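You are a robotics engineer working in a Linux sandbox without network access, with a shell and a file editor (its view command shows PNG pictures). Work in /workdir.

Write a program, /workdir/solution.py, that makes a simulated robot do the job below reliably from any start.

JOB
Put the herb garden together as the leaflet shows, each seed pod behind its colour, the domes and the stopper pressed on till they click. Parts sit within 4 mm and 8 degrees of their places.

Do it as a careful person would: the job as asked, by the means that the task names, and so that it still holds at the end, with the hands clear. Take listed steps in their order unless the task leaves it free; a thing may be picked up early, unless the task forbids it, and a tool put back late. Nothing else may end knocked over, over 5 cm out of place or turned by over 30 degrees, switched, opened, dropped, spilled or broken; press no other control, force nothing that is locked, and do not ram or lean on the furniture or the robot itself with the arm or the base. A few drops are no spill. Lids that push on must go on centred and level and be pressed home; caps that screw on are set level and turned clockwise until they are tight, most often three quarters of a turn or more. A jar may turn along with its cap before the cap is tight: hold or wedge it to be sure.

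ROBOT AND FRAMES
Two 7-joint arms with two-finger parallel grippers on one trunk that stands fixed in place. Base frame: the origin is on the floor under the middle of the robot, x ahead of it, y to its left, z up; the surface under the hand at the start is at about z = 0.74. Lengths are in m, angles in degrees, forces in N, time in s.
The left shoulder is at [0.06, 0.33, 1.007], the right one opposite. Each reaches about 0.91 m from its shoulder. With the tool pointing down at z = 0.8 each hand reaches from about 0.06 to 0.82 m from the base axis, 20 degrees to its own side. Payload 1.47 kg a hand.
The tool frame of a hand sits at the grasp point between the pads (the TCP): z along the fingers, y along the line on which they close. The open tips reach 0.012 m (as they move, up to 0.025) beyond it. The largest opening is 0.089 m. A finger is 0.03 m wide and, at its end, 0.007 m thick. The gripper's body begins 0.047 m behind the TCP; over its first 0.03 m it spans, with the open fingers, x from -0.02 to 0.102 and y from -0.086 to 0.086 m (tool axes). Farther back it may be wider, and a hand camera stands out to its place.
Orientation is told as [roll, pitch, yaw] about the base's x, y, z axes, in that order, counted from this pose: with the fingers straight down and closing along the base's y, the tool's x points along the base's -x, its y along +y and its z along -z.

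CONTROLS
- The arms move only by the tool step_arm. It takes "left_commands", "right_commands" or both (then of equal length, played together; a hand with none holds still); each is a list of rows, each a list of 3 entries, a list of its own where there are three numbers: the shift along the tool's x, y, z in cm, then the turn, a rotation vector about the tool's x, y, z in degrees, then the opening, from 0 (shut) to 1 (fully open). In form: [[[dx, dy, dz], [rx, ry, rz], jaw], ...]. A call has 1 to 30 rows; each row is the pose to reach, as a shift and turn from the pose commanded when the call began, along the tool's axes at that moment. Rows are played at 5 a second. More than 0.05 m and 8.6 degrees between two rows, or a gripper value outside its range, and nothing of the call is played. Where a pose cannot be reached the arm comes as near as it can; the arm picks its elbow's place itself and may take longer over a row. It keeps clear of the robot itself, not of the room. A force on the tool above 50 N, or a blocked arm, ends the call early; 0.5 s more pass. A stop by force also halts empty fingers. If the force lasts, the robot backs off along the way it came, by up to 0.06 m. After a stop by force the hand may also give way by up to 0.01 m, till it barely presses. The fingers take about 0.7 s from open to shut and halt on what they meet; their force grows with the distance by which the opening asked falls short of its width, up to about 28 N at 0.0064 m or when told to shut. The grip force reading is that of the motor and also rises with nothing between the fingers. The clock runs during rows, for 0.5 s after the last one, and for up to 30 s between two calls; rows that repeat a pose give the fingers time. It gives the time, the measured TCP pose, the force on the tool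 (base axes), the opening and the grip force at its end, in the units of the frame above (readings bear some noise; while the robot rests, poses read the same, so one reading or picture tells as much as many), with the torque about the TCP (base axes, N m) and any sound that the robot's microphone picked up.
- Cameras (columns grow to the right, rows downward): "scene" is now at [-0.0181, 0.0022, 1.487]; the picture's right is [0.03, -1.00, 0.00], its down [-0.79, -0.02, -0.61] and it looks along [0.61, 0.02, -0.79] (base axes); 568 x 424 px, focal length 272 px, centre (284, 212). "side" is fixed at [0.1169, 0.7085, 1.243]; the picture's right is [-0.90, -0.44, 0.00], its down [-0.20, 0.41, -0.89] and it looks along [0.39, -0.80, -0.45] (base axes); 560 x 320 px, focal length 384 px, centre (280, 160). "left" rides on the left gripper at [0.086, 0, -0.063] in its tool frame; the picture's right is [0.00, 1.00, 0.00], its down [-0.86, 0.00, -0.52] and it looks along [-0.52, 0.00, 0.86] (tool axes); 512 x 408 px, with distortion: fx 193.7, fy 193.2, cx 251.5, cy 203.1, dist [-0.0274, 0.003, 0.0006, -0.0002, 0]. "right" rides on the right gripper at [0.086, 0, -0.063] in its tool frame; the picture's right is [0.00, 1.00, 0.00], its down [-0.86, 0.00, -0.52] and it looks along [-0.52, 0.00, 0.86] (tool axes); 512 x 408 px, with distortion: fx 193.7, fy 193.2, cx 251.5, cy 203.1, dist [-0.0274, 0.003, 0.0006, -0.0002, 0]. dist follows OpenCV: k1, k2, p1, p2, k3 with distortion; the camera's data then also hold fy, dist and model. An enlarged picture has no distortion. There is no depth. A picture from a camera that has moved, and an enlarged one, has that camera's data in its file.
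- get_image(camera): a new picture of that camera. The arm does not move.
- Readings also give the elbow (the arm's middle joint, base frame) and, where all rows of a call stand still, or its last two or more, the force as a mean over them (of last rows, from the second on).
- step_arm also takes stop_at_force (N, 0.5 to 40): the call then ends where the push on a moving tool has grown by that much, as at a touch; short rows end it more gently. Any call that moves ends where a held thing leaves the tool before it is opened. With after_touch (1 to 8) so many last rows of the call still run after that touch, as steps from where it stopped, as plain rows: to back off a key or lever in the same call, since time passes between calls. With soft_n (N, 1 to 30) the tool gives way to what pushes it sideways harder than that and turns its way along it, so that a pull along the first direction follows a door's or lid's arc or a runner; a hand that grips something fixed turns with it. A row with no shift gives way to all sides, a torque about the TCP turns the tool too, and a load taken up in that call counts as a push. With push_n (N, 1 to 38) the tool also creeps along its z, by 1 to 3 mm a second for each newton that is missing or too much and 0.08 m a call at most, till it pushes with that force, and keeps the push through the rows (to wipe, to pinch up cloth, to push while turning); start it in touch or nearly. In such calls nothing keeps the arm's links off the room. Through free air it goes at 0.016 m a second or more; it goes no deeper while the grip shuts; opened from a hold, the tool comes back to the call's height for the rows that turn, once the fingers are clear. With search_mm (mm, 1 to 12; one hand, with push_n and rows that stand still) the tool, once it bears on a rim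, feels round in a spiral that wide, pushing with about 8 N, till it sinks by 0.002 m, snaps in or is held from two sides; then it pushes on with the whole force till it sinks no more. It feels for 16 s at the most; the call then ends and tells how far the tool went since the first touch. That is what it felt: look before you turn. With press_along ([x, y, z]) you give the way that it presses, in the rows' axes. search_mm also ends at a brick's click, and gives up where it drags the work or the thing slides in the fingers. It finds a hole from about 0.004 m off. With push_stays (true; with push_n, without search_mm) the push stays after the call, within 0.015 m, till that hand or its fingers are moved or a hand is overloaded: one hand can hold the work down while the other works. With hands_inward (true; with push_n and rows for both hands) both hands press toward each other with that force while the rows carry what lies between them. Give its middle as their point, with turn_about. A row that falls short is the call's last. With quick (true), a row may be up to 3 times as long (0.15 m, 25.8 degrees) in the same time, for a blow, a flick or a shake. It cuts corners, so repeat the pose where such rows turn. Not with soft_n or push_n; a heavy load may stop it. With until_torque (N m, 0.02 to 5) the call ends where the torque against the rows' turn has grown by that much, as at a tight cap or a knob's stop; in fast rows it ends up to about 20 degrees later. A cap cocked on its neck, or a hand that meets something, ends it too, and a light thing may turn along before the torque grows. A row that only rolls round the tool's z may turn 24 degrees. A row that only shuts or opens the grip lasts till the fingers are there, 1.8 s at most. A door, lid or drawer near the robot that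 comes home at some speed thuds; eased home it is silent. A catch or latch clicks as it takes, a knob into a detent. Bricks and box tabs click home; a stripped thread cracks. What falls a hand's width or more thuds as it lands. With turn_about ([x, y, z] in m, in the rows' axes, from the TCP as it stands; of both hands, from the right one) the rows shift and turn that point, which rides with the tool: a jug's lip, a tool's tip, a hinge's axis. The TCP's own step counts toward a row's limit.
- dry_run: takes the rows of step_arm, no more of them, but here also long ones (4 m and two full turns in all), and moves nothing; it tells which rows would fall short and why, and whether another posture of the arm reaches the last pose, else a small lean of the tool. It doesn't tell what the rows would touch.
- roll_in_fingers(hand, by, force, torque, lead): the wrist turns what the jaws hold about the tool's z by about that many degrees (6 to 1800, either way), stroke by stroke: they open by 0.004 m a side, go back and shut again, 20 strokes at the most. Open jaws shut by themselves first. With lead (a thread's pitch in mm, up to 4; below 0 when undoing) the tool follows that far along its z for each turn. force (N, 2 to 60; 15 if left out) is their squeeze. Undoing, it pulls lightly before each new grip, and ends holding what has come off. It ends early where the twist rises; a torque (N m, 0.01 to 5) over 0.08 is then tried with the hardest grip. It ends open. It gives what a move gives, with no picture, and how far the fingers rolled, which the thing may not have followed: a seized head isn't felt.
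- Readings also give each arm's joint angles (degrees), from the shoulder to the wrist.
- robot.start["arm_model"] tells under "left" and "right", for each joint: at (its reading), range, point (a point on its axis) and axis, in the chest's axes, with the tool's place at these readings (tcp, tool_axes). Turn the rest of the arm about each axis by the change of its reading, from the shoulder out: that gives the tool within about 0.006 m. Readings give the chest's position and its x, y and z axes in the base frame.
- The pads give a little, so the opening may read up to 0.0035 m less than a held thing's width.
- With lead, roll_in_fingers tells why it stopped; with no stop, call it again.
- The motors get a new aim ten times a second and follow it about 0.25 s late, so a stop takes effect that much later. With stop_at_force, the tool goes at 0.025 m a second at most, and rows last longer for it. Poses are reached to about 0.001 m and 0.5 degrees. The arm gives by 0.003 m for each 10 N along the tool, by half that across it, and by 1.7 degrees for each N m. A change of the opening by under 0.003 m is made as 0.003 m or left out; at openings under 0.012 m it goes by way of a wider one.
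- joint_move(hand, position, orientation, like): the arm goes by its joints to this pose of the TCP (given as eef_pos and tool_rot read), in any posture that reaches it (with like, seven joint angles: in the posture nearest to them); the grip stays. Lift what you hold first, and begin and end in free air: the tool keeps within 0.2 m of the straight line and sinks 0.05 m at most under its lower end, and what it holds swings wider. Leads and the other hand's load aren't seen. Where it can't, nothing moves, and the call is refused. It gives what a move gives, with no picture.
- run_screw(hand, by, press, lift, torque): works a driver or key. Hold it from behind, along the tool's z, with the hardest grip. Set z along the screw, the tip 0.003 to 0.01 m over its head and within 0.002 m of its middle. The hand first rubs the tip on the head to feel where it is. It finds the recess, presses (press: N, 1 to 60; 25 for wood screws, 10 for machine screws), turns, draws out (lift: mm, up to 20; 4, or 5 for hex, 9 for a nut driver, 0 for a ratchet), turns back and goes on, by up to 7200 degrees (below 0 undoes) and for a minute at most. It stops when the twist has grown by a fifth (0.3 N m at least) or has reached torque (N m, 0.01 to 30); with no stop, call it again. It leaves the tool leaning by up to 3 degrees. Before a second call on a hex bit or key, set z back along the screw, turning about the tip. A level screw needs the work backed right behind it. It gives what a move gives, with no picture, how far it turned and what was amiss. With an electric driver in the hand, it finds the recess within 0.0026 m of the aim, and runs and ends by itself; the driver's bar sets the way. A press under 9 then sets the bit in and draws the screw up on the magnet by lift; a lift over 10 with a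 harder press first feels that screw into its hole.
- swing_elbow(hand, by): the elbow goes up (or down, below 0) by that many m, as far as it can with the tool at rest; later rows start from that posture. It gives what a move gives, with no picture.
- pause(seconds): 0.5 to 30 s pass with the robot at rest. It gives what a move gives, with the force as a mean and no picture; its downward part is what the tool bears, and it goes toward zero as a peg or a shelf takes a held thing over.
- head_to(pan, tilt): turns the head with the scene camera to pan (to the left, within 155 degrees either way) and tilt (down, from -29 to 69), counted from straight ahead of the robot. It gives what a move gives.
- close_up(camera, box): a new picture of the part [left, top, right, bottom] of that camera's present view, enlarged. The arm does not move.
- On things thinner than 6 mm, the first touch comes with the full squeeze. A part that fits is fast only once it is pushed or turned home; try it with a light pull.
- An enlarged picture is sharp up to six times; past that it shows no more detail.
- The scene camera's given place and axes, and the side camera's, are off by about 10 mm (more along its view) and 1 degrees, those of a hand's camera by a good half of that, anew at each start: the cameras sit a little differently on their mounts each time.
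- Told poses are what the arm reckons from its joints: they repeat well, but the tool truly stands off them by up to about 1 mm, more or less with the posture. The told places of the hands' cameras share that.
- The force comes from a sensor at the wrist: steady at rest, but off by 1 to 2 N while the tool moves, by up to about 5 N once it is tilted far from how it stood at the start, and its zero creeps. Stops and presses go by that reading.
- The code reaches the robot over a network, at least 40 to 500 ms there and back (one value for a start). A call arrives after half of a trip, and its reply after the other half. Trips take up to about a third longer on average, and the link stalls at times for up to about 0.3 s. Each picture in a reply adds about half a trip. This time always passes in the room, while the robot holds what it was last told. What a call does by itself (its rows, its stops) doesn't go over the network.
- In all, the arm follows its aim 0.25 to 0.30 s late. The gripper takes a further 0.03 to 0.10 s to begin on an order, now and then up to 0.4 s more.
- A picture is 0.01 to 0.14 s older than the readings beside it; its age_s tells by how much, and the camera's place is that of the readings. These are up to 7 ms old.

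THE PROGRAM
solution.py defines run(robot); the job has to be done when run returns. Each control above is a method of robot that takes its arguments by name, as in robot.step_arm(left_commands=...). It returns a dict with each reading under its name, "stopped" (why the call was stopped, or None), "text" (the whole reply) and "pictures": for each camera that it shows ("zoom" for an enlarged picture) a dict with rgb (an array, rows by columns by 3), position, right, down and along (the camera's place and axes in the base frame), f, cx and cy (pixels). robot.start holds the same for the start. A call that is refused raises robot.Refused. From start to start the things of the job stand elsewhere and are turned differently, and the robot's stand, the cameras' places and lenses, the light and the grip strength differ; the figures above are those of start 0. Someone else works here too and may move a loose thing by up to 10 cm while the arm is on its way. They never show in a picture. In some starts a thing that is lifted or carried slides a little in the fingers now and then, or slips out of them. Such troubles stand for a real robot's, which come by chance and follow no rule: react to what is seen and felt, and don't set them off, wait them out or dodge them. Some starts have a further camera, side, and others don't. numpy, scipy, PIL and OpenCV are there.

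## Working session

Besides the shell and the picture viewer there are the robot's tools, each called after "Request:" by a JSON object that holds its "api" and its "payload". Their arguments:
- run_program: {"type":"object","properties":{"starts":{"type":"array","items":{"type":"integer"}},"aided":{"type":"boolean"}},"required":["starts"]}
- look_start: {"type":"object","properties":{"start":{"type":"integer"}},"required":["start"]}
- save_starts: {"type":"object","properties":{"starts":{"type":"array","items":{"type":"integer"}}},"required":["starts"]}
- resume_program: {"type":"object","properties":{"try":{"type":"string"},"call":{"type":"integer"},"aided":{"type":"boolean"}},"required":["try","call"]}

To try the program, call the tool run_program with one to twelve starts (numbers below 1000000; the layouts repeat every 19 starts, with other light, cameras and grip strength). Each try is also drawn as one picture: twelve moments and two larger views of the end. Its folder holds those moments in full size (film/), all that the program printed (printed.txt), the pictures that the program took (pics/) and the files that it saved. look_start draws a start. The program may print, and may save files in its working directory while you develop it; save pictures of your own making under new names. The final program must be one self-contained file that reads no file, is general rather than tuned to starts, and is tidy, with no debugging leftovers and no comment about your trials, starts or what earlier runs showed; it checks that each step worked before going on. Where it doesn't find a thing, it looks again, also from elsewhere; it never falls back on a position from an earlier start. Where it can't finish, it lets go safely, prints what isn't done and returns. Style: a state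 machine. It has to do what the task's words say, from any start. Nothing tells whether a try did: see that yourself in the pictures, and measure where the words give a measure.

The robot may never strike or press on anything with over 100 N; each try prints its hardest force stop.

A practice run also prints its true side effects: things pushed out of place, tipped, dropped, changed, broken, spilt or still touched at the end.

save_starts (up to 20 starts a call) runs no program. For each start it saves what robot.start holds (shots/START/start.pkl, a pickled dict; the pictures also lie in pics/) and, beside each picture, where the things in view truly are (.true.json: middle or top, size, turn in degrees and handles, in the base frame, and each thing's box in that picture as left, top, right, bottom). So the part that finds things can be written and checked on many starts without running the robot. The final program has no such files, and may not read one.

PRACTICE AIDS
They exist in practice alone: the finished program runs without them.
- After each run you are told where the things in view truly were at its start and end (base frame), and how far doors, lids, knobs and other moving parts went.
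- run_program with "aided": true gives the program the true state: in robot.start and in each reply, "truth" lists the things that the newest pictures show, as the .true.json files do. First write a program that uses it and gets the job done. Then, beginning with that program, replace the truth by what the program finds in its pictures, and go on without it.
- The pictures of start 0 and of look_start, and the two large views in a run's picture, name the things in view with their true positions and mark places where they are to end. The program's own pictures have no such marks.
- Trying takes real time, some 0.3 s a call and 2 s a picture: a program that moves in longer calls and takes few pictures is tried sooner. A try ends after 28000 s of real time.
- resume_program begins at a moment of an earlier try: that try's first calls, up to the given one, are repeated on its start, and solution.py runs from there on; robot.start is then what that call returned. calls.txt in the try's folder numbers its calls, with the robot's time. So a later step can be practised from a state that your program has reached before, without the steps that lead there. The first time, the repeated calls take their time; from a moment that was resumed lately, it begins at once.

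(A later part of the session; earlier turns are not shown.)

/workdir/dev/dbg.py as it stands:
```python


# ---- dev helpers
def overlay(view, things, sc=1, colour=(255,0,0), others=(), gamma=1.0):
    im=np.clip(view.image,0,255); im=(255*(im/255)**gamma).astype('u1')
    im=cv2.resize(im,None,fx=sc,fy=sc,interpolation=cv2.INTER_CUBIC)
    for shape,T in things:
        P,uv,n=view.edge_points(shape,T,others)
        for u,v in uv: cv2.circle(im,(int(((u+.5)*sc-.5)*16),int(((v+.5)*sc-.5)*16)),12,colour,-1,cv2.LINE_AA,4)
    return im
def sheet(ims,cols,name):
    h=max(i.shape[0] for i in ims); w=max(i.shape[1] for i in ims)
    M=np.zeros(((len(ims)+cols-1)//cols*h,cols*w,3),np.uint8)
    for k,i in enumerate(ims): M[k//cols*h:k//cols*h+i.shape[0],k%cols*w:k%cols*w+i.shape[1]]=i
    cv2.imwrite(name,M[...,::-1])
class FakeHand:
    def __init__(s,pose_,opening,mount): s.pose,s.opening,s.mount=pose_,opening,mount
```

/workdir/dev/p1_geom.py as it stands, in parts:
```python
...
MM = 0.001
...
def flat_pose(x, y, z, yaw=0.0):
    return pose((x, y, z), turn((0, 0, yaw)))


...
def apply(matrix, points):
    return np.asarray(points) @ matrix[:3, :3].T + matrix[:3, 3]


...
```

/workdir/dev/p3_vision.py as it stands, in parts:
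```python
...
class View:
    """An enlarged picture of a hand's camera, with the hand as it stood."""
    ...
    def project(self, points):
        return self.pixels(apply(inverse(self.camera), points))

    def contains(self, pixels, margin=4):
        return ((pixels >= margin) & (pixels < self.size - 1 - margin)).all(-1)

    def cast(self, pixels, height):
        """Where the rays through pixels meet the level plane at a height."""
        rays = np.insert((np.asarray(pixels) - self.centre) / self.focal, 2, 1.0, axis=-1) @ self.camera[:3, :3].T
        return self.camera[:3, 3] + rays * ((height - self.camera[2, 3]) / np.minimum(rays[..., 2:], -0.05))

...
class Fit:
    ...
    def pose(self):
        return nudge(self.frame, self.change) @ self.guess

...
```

View /workdir/pics/m.png

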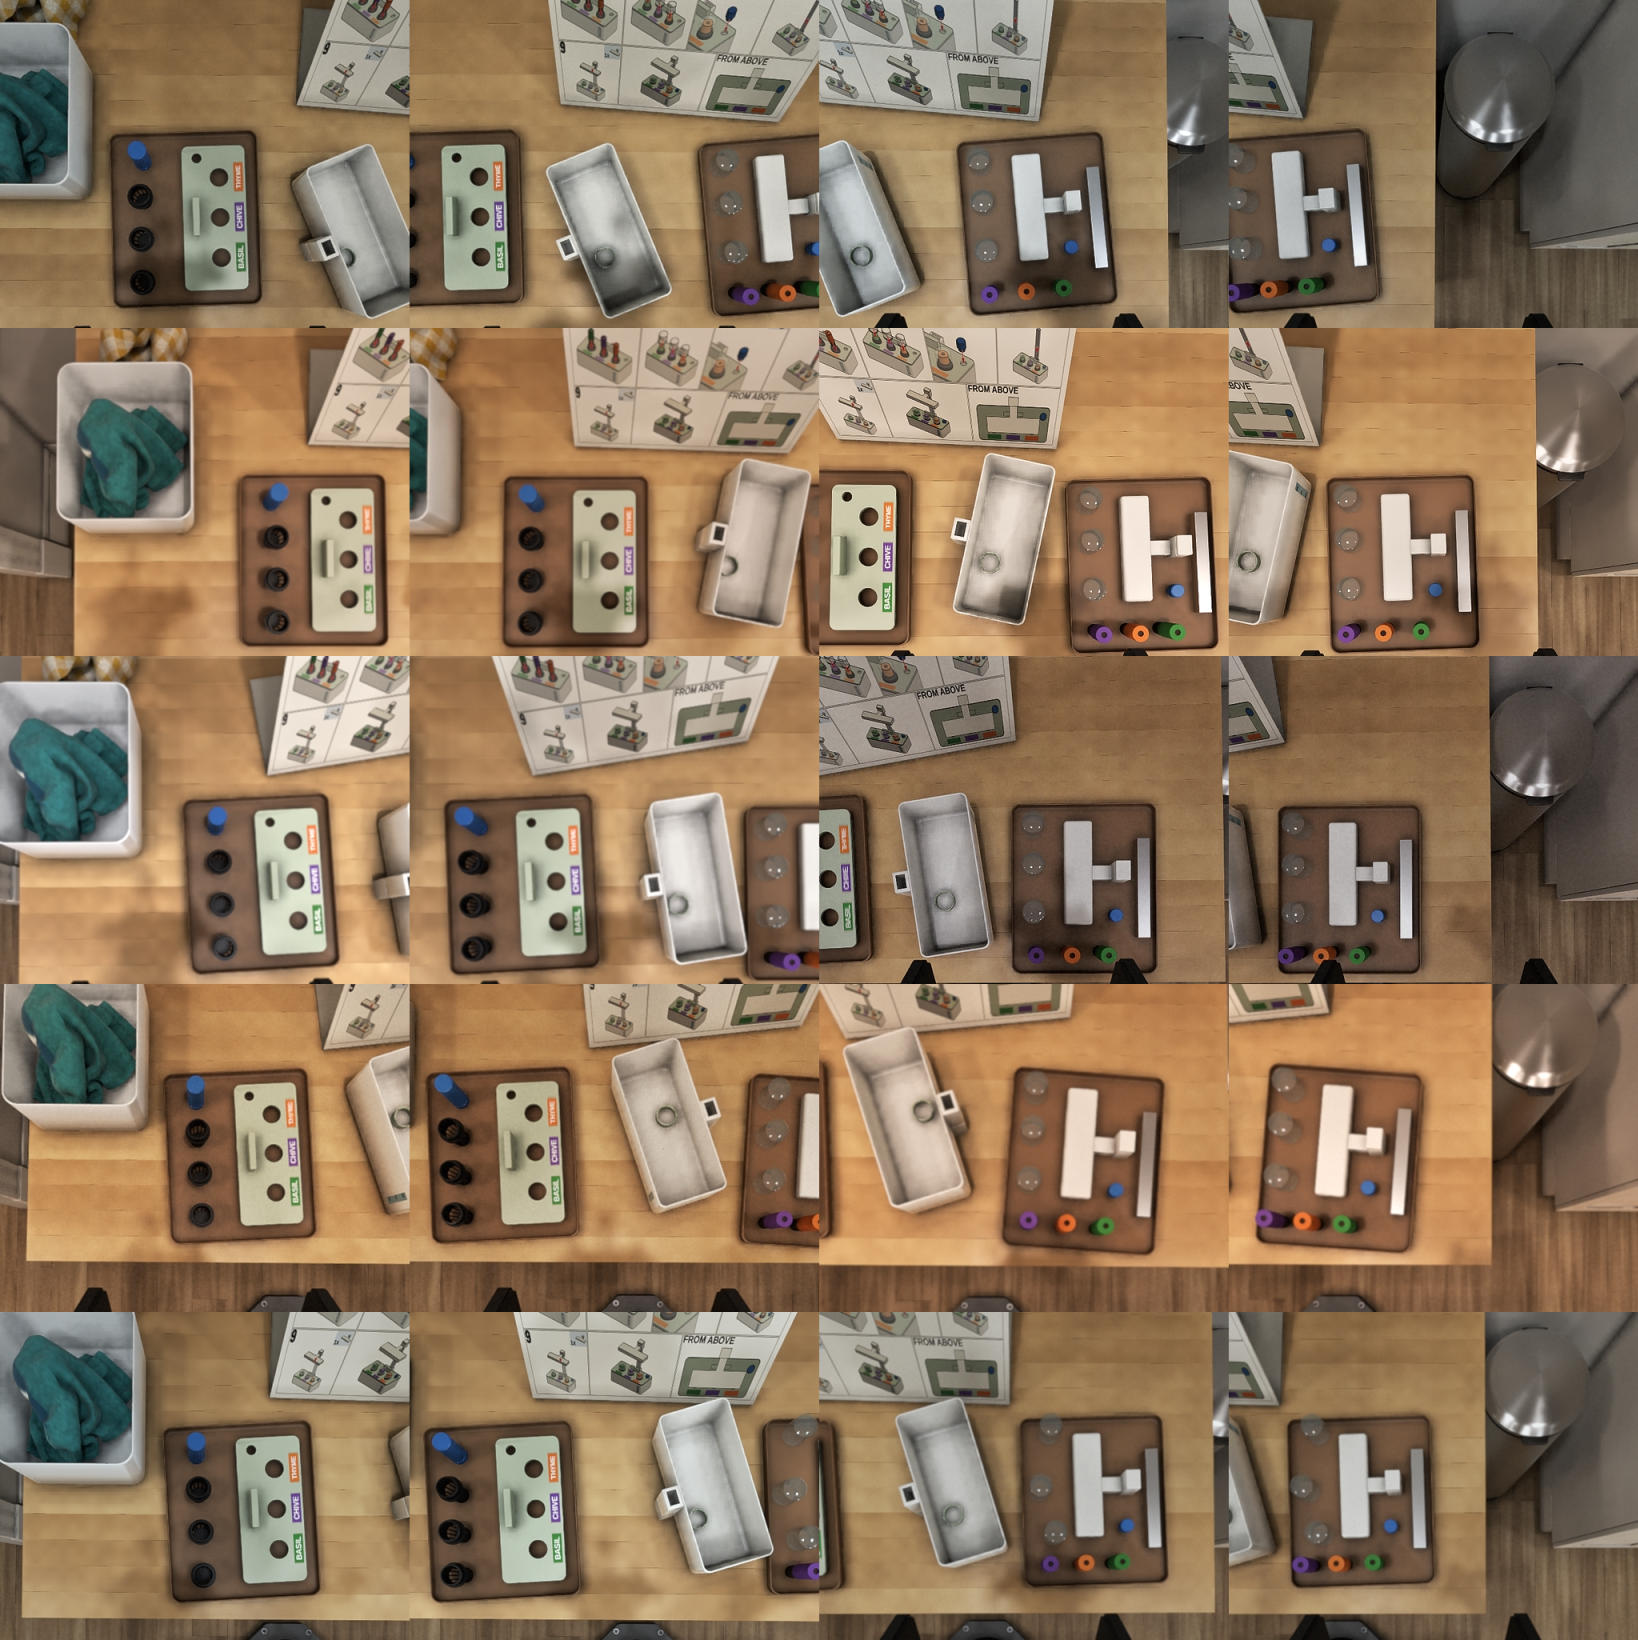

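```bash
cd /workdir/dev; cat > mk.sh <<'EOF'
#!/bin/bash
cd /workdir/dev
cat p1_geom.py kin.py p2_shape.py p2b_parts.py p3_vision.py $(ls p3b_*.py p4_*.py p5_*.py p6_*.py p7_*.py 2>/dev/null) > core.py
cat core.py dbg.py > lib1.py
EOF
chmod +x mk.sh; ./mk.sh; cat > data.py <<'EOF'
from lib1 import *
import pickle,time,sys
np.set_printoptions(precision=2,suppress=True,linewidth=190)
NS=(1,5,6,8,11,12,13,14,15,16,17,18)
def load(n): return pickle.load(open(f'/workdir/runs/017_start{n}/S.pkl','rb'))
def views(S,pre,hands=None):
    out=[]
    for k,p in S.items():
        if k.startswith(pre):
            h=FakeHand(p['T'],p['w'],np.eye(4)); h.side=p['side']; h.lens=S['lens'][h.side]; v=View(p,h); v.name=k; out.append(v)
    return out
def truth(S):
    out=[]
    for t in S['truth']:
        n=t['name']; x,y,z=t['centre']; f=t['foot_top_z'][0]; T=flat_pose(x,y,f,t['yaw'])
        if 'tray' in n or 'leaf' in n: continue
        if 'tank' in n: T=T@flat_pose(0,-0.0145,0)
        if 'grow lamp' in n: T=T@flat_pose(0,0.0455,0)
        if 'post' in n: T=flat_pose(x,y,z,t['yaw']+90)@pose((0.095,0,0),np.array([[0,0,-1],[1,0,0],[0,-1,0.]]))
        key={'herb':'tank','filter':'filter','net':'basket','sprouting':'dome','filler':'stopper','lamp':'post'}.get(n.split()[0], n.split()[1] if n.startswith('grow') else n.split()[0])
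        out.append((key,T))
    return out
EOF
cat > c1.py <<'EOF'
from data import *
pts={'tank':[(40,-10,3),(90,10,3)],'filter':[(0,0,52)],'deck':[(-110,20,14),(70,30,14),(40,-10,14)],'basket':[(19,0,40),(-19,0,40),(0,19,40)],'dome':[(8,8,20),(-8,-8,20)],'stopper':[(0,0,21)],'post':[(0,-8,40),(0,-8,150)],'lamp':[(50,-77,14),(-50,-77,14)],
 'basil':[(9,0,56),(-9,0,56)],'chive':[(9,0,56),(-9,0,56)],'thyme':[(9,0,56),(-9,0,56)]}
acc={}
def lc(c):
    l=np.log(np.asarray(c,float)+4); return np.stack([l[...,0]-l[...,1],l[...,2]-l[...,1],l.mean(-1)],-1)
for n in NS:
    S=load(n); row=[]
    for v in views(S,'ov'):
        L=lc(v.image); g=np.stack(np.meshgrid(np.arange(0,512,4),np.arange(0,410,4)),-1).reshape(-1,2); P=v.cast(g,0.74); m=(P[:,0]>0.4)&(abs(P[:,1])<0.6)
        c=L[g[m,1],g[m,0]]; c=c[(c[:,1]<-0.15)]; c=c[c[:,2]>np.median(c[:,2])]; wood=np.median(c,0); row.append(wood)
        for k,T in truth(S):
            q=list(pts[k])
            for p in q:
                u=v.project(apply(T,np.array(p)*MM))
                if v.contains(u,10) and u[1]<370: acc.setdefault(k,[]).append(L[int(u[1]),int(u[0])]-wood)
            if k in('deck','lamp'):
                u=v.project(apply(T,np.array((40,90,0) if k=='deck' else (60,-20,0))*MM))
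                if v.contains(u,10): acc.setdefault('tray',[]).append(L[int(u[1]),int(u[0])]-wood)
    print(n,*row)
for k,a in acc.items(): print(f'{k:8s}',len(a),*np.percentile(a,[10,50,90],axis=0).T)
EOF
python c1.py
```

```text
1 [ 0.22 -0.39  4.72] [ 0.17 -0.33  4.89] [ 0.19 -0.34  4.7 ] [ 0.21 -0.38  4.84]
5 [ 0.3  -0.41  4.86] [ 0.27 -0.37  4.86] [ 0.27 -0.38  4.85] [ 0.31 -0.41  4.82]
6 [ 0.29 -0.41  4.96] [ 0.27 -0.42  4.99] [ 0.27 -0.43  4.93] [ 0.27 -0.4   4.92]
8 [ 0.2  -0.4   4.86] [ 0.26 -0.41  5.  ] [ 0.25 -0.41  4.99] [ 0.19 -0.37  4.95]
11 [ 0.26 -0.4   4.77] [ 0.21 -0.37  4.93] [ 0.22 -0.38  4.89] [ 0.26 -0.4   4.84]
12 [ 0.26 -0.36  5.  ] [ 0.26 -0.36  4.71] [ 0.26 -0.36  4.67] [ 0.26 -0.37  4.91]
13 [ 0.23 -0.37  4.66] [ 0.25 -0.36  4.73] [ 0.24 -0.36  4.74] [ 0.22 -0.35  4.69]
14 [ 0.26 -0.42  5.  ] [ 0.31 -0.44  4.98] [ 0.32 -0.45  4.99] [ 0.27 -0.42  4.93]
15 [ 0.2  -0.37  4.89] [ 0.21 -0.37  4.84] [ 0.22 -0.38  4.78] [ 0.21 -0.36  4.89]
16 [ 0.26 -0.39  4.84] [ 0.23 -0.38  5.06] [ 0.23 -0.38  4.92] [ 0.25 -0.39  4.82]
17 [ 0.23 -0.38  4.97] [ 0.22 -0.39  5.02] [ 0.23 -0.41  5.08] [ 0.23 -0.39  4.93]
18 [ 0.25 -0.41  4.76] [ 0.26 -0.43  4.79] [ 0.27 -0.43  4.79] [ 0.25 -0.42  4.82]
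tank     62 [-0.23 -0.21 -0.19] [0.33 0.35 0.37] [0.27 0.44 0.52]
filter   23 [-0.87 -0.84 -0.8 ] [0.86 0.89 0.92] [-0.4  -0.36 -0.28]
deck     77 [-0.29 -0.27 -0.24] [0.24 0.27 0.3 ] [0.23 0.31 0.38]
tray     49 [-0.01  0.03  0.07] [0.07 0.15 0.17] [-0.56 -0.41 -0.35]
basket   200 [-0.19 -0.07  0.06] [0.12 0.25 0.39] [-2.07 -1.23 -0.52]
basil    36 [-0.9  -0.79 -0.24] [-0.36 -0.27 -0.01] [-1.18 -0.61 -0.4 ]
chive    44 [0.14 0.2  0.32] [0.72 1.05 1.12] [-1.01 -0.43 -0.23]
thyme    40 [0.22 0.39 0.49] [-0.38 -0.29 -0.02] [-1.09 -0.52 -0.14]
post     48 [-0.24 -0.21 -0.17] [0.34 0.37 0.39] [0.04 0.33 0.62]
lamp     54 [-0.23 -0.22 -0.2 ] [0.35 0.36 0.37] [0.42 0.47 0.56]
dome     198 [-0.17 -0.13 -0.07] [0.22 0.26 0.31] [-0.43 -0.25 -0.01]
stopper  24 [-0.74 -0.69 -0.56] [0.74 0.82 0.87] [-0.37 -0.19 -0.03]
```

```bash
cd /workdir; ls -la; ls dev runs | head -100; wc -l dev/*.py
```

```text
total 100
drwxr-xr-x  8 agent agent  4096 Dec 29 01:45 .
drwxr-xr-x 22 root  root   4096 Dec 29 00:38 ..
drwxr-xr-x  2 agent agent  4096 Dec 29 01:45 __pycache__
drwxr-xr-x  2 agent agent  4096 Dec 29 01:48 dev
-rw-r--r--  1 agent agent   872 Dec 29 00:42 ov.py
-rw-r--r--  1 agent agent 28727 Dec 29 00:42 ov.txt
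drwxr-xr-x  2 agent agent  4096 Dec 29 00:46 pics
drwxr-xr-x 40 agent agent  4096 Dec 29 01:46 runs
drwxr-xr-x 21 agent agent  4096 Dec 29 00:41 shots
-rw-r--r--  1 agent agent 28581 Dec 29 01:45 solution.py
drwxr-xr-x  3 agent agent  4096 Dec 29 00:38 start0
dev:
arm0.py
base0.py
c1.py
core.py
data.py
dbg.py
dbg1.py
g1.py
kin.py
lib0.py
lib1.py
m1.py
m2.py
m3.py
m4.py
m5.py
m6.py
m7.py
m8.py
meas.py
mk.sh
mont.py
p1_geom.py
p2_shape.py
p2b_parts.py
p3_vision.py
p4_hand.py
r1.py
r2.py
r3.py
r4.py
r5.py
r6.py
r7.py
t.py
t1.py
truth0.pkl
vw0.py
x1.py
x2.py

runs:
002_start0
003_start0
004_start0
005_start0
006_start0
007_start0
008_start0
009_start0
010_start0
011_start0
012_start0
013_start0
014_start0
015_start0
015_start1
015_start10
015_start11
015_start2
015_start3
015_start4
015_start5
015_start6
015_start7
015_start8
015_start9
016_start14
017_start1
017_start11
017_start12
017_start13
017_start14
017_start15
017_start16
017_start17
017_start18
017_start5
017_start6
017_start8
    37 dev/arm0.py
    37 dev/base0.py
    21 dev/c1.py
   549 dev/core.py
    22 dev/data.py
    17 dev/dbg.py
     0 dev/dbg1.py
    30 dev/g1.py
    58 dev/kin.py
   211 dev/lib0.py
   566 dev/lib1.py
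     8 dev/m1.py
    11 dev/m2.py
    10 dev/m3.py
    14 dev/m4.py
    10 dev/m5.py
    17 dev/m6.py
    24 dev/m7.py
    27 dev/m8.py
    46 dev/meas.py
    12 dev/mont.py
    79 dev/p1_geom.py
   102 dev/p2_shape.py
    62 dev/p2b_parts.py
   183 dev/p3_vision.py
    65 dev/p4_hand.py
    21 dev/r1.py
    11 dev/r2.py
    37 dev/r3.py
    31 dev/r4.py
    24 dev/r5.py
    33 dev/r6.py
    36 dev/r7.py
   105 dev/t.py
    25 dev/t1.py
    33 dev/vw0.py
    65 dev/x1.py
    18 dev/x2.py
  2657 total
```

```bash
cd /workdir/dev; cat mk.sh; cat p1_geom.py kin.py p2_shape.py p2b_parts.py
```

```text
#!/bin/bash
cd /workdir/dev
cat p1_geom.py kin.py p2_shape.py p2b_parts.py p3_vision.py $(ls p3b_*.py p4_*.py p5_*.py p6_*.py p7_*.py 2>/dev/null) > core.py
cat core.py dbg.py > lib1.py
import functools
import math

import cv2
import numpy as np
from scipy import ndimage
from scipy.spatial.transform import Rotation

# ----------------------------------------------------------------------------------------------
# Geometry.  Poses are 4 x 4 matrices; lengths are in metres and angles in degrees.
# ----------------------------------------------------------------------------------------------

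MM = 0.001
UP = np.array([0.0, 0.0, 1.0])


def pose(position=(0, 0, 0), axes=None):
    matrix = np.eye(4)
    matrix[:3, 3] = position
    if axes is not None:
        matrix[:3, :3] = axes
    return matrix


def turn(vector):
    """Rotation matrix of a rotation vector in degrees."""
    return Rotation.from_rotvec(np.asarray(vector, float), degrees=True).as_matrix()


def turn_vector(axes):
    return Rotation.from_matrix(axes).as_rotvec(degrees=True)


def flat_pose(x, y, z, yaw=0.0):
    return pose((x, y, z), turn((0, 0, yaw)))


def inverse(matrix):
    axes = matrix[:3, :3].T
    return pose(-axes @ matrix[:3, 3], axes)


def shifted(matrix, offset):
    return pose(matrix[:3, 3] + offset, matrix[:3, :3])


def raised(matrix, height):
    return shifted(matrix, height * UP)


def apply(matrix, points):
    return np.asarray(points) @ matrix[:3, :3].T + matrix[:3, 3]


def length(vectors):
    return np.linalg.norm(vectors, axis=-1)


def unit(vectors):
    return vectors / (length(vectors)[..., None] + 1e-12)


def wrap(angle):
    return (angle + 180.0) % 360.0 - 180.0


def bearing(vector):
    return math.degrees(math.atan2(vector[1], vector[0]))


def angle_between(a, b):
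    return math.degrees(math.acos(np.clip(unit(a) @ unit(b), -1, 1)))


def tool_axes(heading, lean=0.0):
    """Tool pointing down with its camera toward `heading`, the fingers swung that way by `lean`."""
    return turn((0, 0, heading)) @ turn((0, -lean, 0)) @ np.diag([1.0, -1.0, -1.0])


class Kinematics:
    """Forward and inverse kinematics of one arm, for many poses at once."""

    STRAIGHT_ELBOW = 23.0
    STIFFNESS = np.array([0, 0, 0.02, 0, 0.005, 0, 0])

    def __init__(self, model, chest):
        self.zero = np.array(model["at"])
        self.low, self.high = np.array(model["range"]).T
        self.points = apply(chest, model["point"])
        self.axes = unit(np.array(model["axis"]) @ chest[:3, :3].T)
        tool = Rotation.from_matrix(np.array(model["tool_axes"]).T).as_matrix()
        self.tool = chest @ pose(model["tcp"], tool)
        self.shoulder = self.points[0]

    def forward(self, joints):
        """Tool poses, and the points and axes of the joints, for rows of joint angles."""
        count = len(joints)
        axes, shift = np.tile(np.eye(3), (count, 1, 1)), np.zeros((count, 3))
        points, directions = [], []
        for point, axis, angles in zip(self.points, self.axes, (joints - self.zero).T):
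            points.append(axes @ point + shift)
            directions.append(axes @ axis)
            axes = axes @ turn(angles[:, None] * axis)
            shift = points[-1] - axes @ point
        tools = np.tile(np.eye(4), (count, 1, 1))
        tools[:, :3, :3], tools[:, :3, 3] = axes, shift
        return tools @ self.tool, np.stack(points, 1), np.stack(directions, 1)

    def inverse(self, targets, seed=None):
        """Elbow-up joint angles for tool poses, and how much room (0 to 1) each leaves the arm."""
        targets = np.asarray(targets)
        spin = self.axes[0, 2]
        wrist = targets[:, :3, 3] - 0.25 * targets[:, :3, 2] - self.shoulder
        swing = np.degrees(np.arctan2(wrist[:, 1], wrist[:, 0]))
        heading = np.degrees(np.arctan2(targets[:, 0, 1], -targets[:, 1, 1]))
        joints = np.tile([0.0, 15.0, 0.0, 95.0, 0.0, 70.0, 0.0], (len(targets), 1))
        joints[:, 0], joints[:, 6] = spin * swing, spin * wrap(swing - heading)
        if seed is not None:
            joints[:] = seed
        for round_ in range(36):
            tools, points, directions = self.forward(joints)
            twist = turn_vector(targets[:, :3, :3] @ tools[:, :3, :3].transpose(0, 2, 1))
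            error = np.hstack([targets[:, :3, 3] - tools[:, :3, 3], 0.3 * np.radians(twist)])
            lever = np.cross(directions, tools[:, None, :3, 3] - points)
            jacobian = np.concatenate([lever, 0.3 * directions], 2)
            pull = self.STIFFNESS * 0.8 ** round_
            normal = jacobian @ jacobian.transpose(0, 2, 1) + np.diag(pull + 1e-4)
            drive = jacobian @ error[..., None] - (pull * np.radians(joints))[..., None]
            step = np.degrees(np.linalg.solve(normal, drive)[..., 0])
            joints += step / np.maximum(1, np.abs(step).max(1, keepdims=True) / 20)
            joints[:, 3] = np.maximum(joints[:, 3], self.STRAIGHT_ELBOW + 5)
        joints[:, 6] = wrap(joints[:, 6])
        room = np.minimum.reduce([
            (np.minimum(joints - self.low, self.high - joints).min(1) - 10) / 40,
            (joints[:, 3] - self.STRAIGHT_ELBOW - 18) / 35,
            (110 - np.abs(joints[:, 4])) / 70])
        return joints, np.where(length(error) < 0.002, np.minimum(room, 1.0), -1.0)
# ----------------------------------------------------------------------------------------------
# Shapes and views
# ----------------------------------------------------------------------------------------------


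class Solid:
    """A profile of (offset, height) points swept round a rectangle; all sizes in millimetres.

    With no rectangle the solid is a turned body.  `marks` tells which of the profile's corners
    show as an edge wherever they are in sight; the others show only as part of the outline.
    """

    def __init__(self, profile, half=(0, 0), at=(0, 0), marks=None, closed=False):
        offset, height = np.array(profile, float).T
        steps = 10 if half == (0, 0) else 4 if offset.max() > 3 else 1
        ring, outward = [], []
        for quarter, sign in enumerate([(1, 1), (-1, 1), (-1, -1), (1, -1)]):
            for angle in (quarter + np.arange(steps + (half != (0, 0))) / steps) * math.pi / 2:
                ring.append(np.multiply(sign, half) + at)
                outward.append((math.cos(angle), math.sin(angle)))
        plan = np.array(ring) + offset[:, None, None] * np.array(outward)
        self.grid = MM * np.dstack([plan, np.repeat(height[:, None], len(ring), 1)])
        self.marks = range(len(profile)) if marks is None else marks
        self.closed = closed


class Shape:
    """The faces and edges of a set of solids, and of lines printed on or cut into them."""

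    def __init__(self, solids, lines=(), clear=False):
        self.clear = clear
        triangles, edges = [], []
        for solid in solids:
            grid = solid.grid
            if solid.closed:
                rings = np.concatenate([grid, grid[:1]])
            else:
                ends = grid[[0, -1]].mean(1, keepdims=True).repeat(grid.shape[1], 1)
                rings = np.concatenate([ends[:1], grid, ends[1:]])
            a, d = rings[:-1], rings[1:]
            b, c = np.roll(a, -1, 1), np.roll(d, -1, 1)
            normal = unit(np.cross(c - a, d - b))
            triangles += [np.stack(corners, 2).reshape(-1, 3, 3) for corners in ((a, b, c), (a, c, d))]
            for index, ring in enumerate(grid):
                below = index - 1 if solid.closed else index
                marked = np.full((len(ring), 1), index in solid.marks)
                edges.append(np.hstack([ring, np.roll(ring, -1, 0), normal[below], normal[below + 1], marked]))
            sides = slice(None) if solid.closed else slice(1, -1)
            upright = [a[sides], d[sides], normal[sides], np.roll(normal[sides], 1, 1)]
            edges.append(np.dstack(upright + [np.zeros(a[sides].shape[:2])]).reshape(-1, 13))
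        for line in lines:
            up = np.tile(UP, (len(line), 1))
            edges.append(np.hstack([line, np.roll(line, -1, 0), up, up, np.ones((len(line), 1))]))
        self.triangles = np.concatenate(triangles)
        first, second = (self.triangles[:, k] - self.triangles[:, 0] for k in (1, 2))
        self.triangles = self.triangles[length(np.cross(first, second)) > 1e-10]
        self.edges = np.concatenate(edges)
        self.corners = np.unique(self.triangles.reshape(-1, 3).round(5), axis=0)
        self.middle = (self.corners.min(0) + self.corners.max(0)) / 2
        self.radius = length(self.corners - self.middle).max()

    def outline(self, eye, spacing):
        """Points and tangents along the edges that face an eye, in the shape's own frame."""
        start, end, one, other = (self.edges[:, k:k + 3] for k in (0, 3, 6, 9))
        facing = [((eye - start) * normal).sum(1) > 0 for normal in (one, other)]
        marked = (self.edges[:, 12] > 0) & (facing[0] | facing[1] | self.clear)
        shown = marked | (facing[0] != facing[1])
        start, span = start[shown], (end - start)[shown]
        total = np.concatenate([[0], np.cumsum(length(span))])
        at = np.arange(spacing / 2, total[-1], spacing)
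        index = np.searchsorted(total, at) - 1
        tangents = unit(span[index])
        return start[index] + tangents * (at - total[index])[:, None], tangents


def hidden(points, triangles, slack=0.7 * MM):
    """Which points lie behind any of the triangles, all given in a camera's frame."""
    a, b, c = triangles[:, 0], triangles[:, 1], triangles[:, 2]
    normal = np.cross(b - a, c - a)
    front = (normal * a).sum(1) < 0
    a, b, c, normal = a[front], b[front], c[front], normal[front]
    inside = np.ones((len(points), len(a)), bool)
    for first, second in ((a, b), (b, c), (c, a)):
        inside &= points @ np.cross(first, second).T < 0
    share = (normal * a).sum(1) / np.minimum(points @ normal.T, -1e-18)
    return (inside & ((1 - share) * length(points)[:, None] > slack)).any(1)


def circle(x, y, z, radius):
    angles = np.linspace(0, 2 * math.pi, 40, endpoint=False)
    return MM * np.stack([x + radius * np.cos(angles), y + radius * np.sin(angles), z + 0 * angles], 1)


def rectangle(x, y, z, half_x, half_y):
    return MM * np.array([(x + a * half_x, y + b * half_y, z) for a, b in ((1, 1), (-1, 1), (-1, -1), (1, -1))])


def block(x, y, z, size_x, size_y, size_z, bevel=0.6, marks=(1,)):
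    """A box standing at height z, with slightly rounded upright edges."""
    return Solid([(bevel, z), (bevel, z + size_z)], (size_x / 2 - bevel, size_y / 2 - bevel), (x, y), marks)


# ----------------------------------------------------------------------------------------------
# The kit and the gripper (millimetres).  A part's origin is the middle of its foot as it stands
# in the finished garden, with x along the tank and y toward the tank's socket.
# ----------------------------------------------------------------------------------------------

FULL_OPENING = 0.0889


def tip_reach(opening):
    """How far the finger tips stand beyond the TCP; the fingers swing on links as they close."""
    aside = 0.0355 - (FULL_OPENING - opening) / 2
    return 0.012 - 0.042 + math.sqrt(0.055 ** 2 - aside ** 2)


def finger_boxes(opening):
    """The two fingers as boxes (x, y, z, sizes) in the tool's frame."""
    tip, half = tip_reach(opening) / MM, opening / MM / 2
    pieces = [(0, 37, 0, 7, 30), (20, 40, 0, 12, 22), (36, 52, 0, 22, 28), (48, 90, 3, 41, 34)]
    return [(0, side * (half + (inner + outer) / 2), tip - top, wide, outer - inner, top - low)
            for side in (1, -1) for low, top, inner, outer, wide in pieces]


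@functools.lru_cache(maxsize=64)
def finger_shape(opening):
    """The fingers as they hide things from the hand's camera, a little oversize."""
    return Shape([block(x, y, z - 1, a + 2, b + 1.5, c + 2) for x, y, z, a, b, c in finger_boxes(opening)])


def rounded_block(x, y, size_x, size_y, size_z, bevel=1.5, corner=1.5, z=0):
    profile = [(corner - bevel, 0), (corner, bevel), (corner, size_z - bevel),
               (corner - 0.3 * bevel, size_z - 0.3 * bevel), (corner - bevel, size_z)]
    return Solid([(r, z + h) for r, h in profile], (size_x / 2 - corner, size_y / 2 - corner), (x, y), ())


RING, SOCKET, FILLER = (-37.5, 22.5), (0, 73), (112, 31)
HOLES = {"basil": (-75, -10), "chive": (0, -10), "thyme": (75, -10)}
DECK_TOP = 14

TANK = Shape(
    [Solid([(11, 0), (12, 1), (12, 68.8), (11.6, 69.6), (10.8, 70), (9.9, 69.6), (9.5, 68.8), (9.5, 3)],
           (123, 47), marks=()),
     Solid([(20, 3), (20, 15), (17.6, 15), (17.6, 3)], at=RING, marks=(1, 2), closed=True),
     rounded_block(*SOCKET, 36.5, 28, 70, 2, 2)],
    [rectangle(*SOCKET, 70, 12.3, 8.3)])
DECK = Shape(
    [Solid([(8.5, 0), (8.5, 10)], (123, 47), marks=()),
     Solid([(11.7, 10), (11.7, DECK_TOP)], (123, 47.2), marks=()),
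     rounded_block(0, 35, 70, 12, 19.5, z=DECK_TOP - 1.5)],
    [circle(*hole, DECK_TOP, 17.55) for hole in HOLES.values()] + [circle(*FILLER, DECK_TOP, 9.3)]
    + [rectangle(x, -46, DECK_TOP, 27.1, 8.8) for x, _ in HOLES.values()])
FILTER = Shape([Solid([(15, 0), (16, 2), (16, 50.5), (14.5, 52)], marks=(2, 3))])
BASKET = Shape([Solid([(14.2, 0), (17.2, 33), (22.5, 33), (22.5, 36), (19.2, 36), (19.2, 44), (16.2, 44),
                       (16.2, 33), (12, 2)], marks=(3, 4, 5, 6))])
POD = Shape([Solid([(11.2, 0), (14, 22), (14, 55.5), (13.5, 56)], marks=(1, 3))], [circle(0, 0, 56, 5)])
DOME = Shape([Solid([(19.7, 0), (21.8, 0), (21.7, 29.5), (15, 32), (7.5, 33.5), (0.5, 34)], marks=(0, 1, 2))],
             clear=True)
STOPPER = Shape([Solid([(8.5, 0), (9, 8), (12.5, 8), (12.5, 20.1), (11, 21.6)], marks=(2, 3, 4))])
POST = Shape([block(0, 0, 0, 24, 16, 190, 0.8, (0, 1))])
LAMP = Shape([rounded_block(0, 0, 36, 27.4, 34), rounded_block(0, -32, 28, 42, 13),
              rounded_block(0, -77.5, 200, 53.5, 13.8, 2, 5.4)])
```

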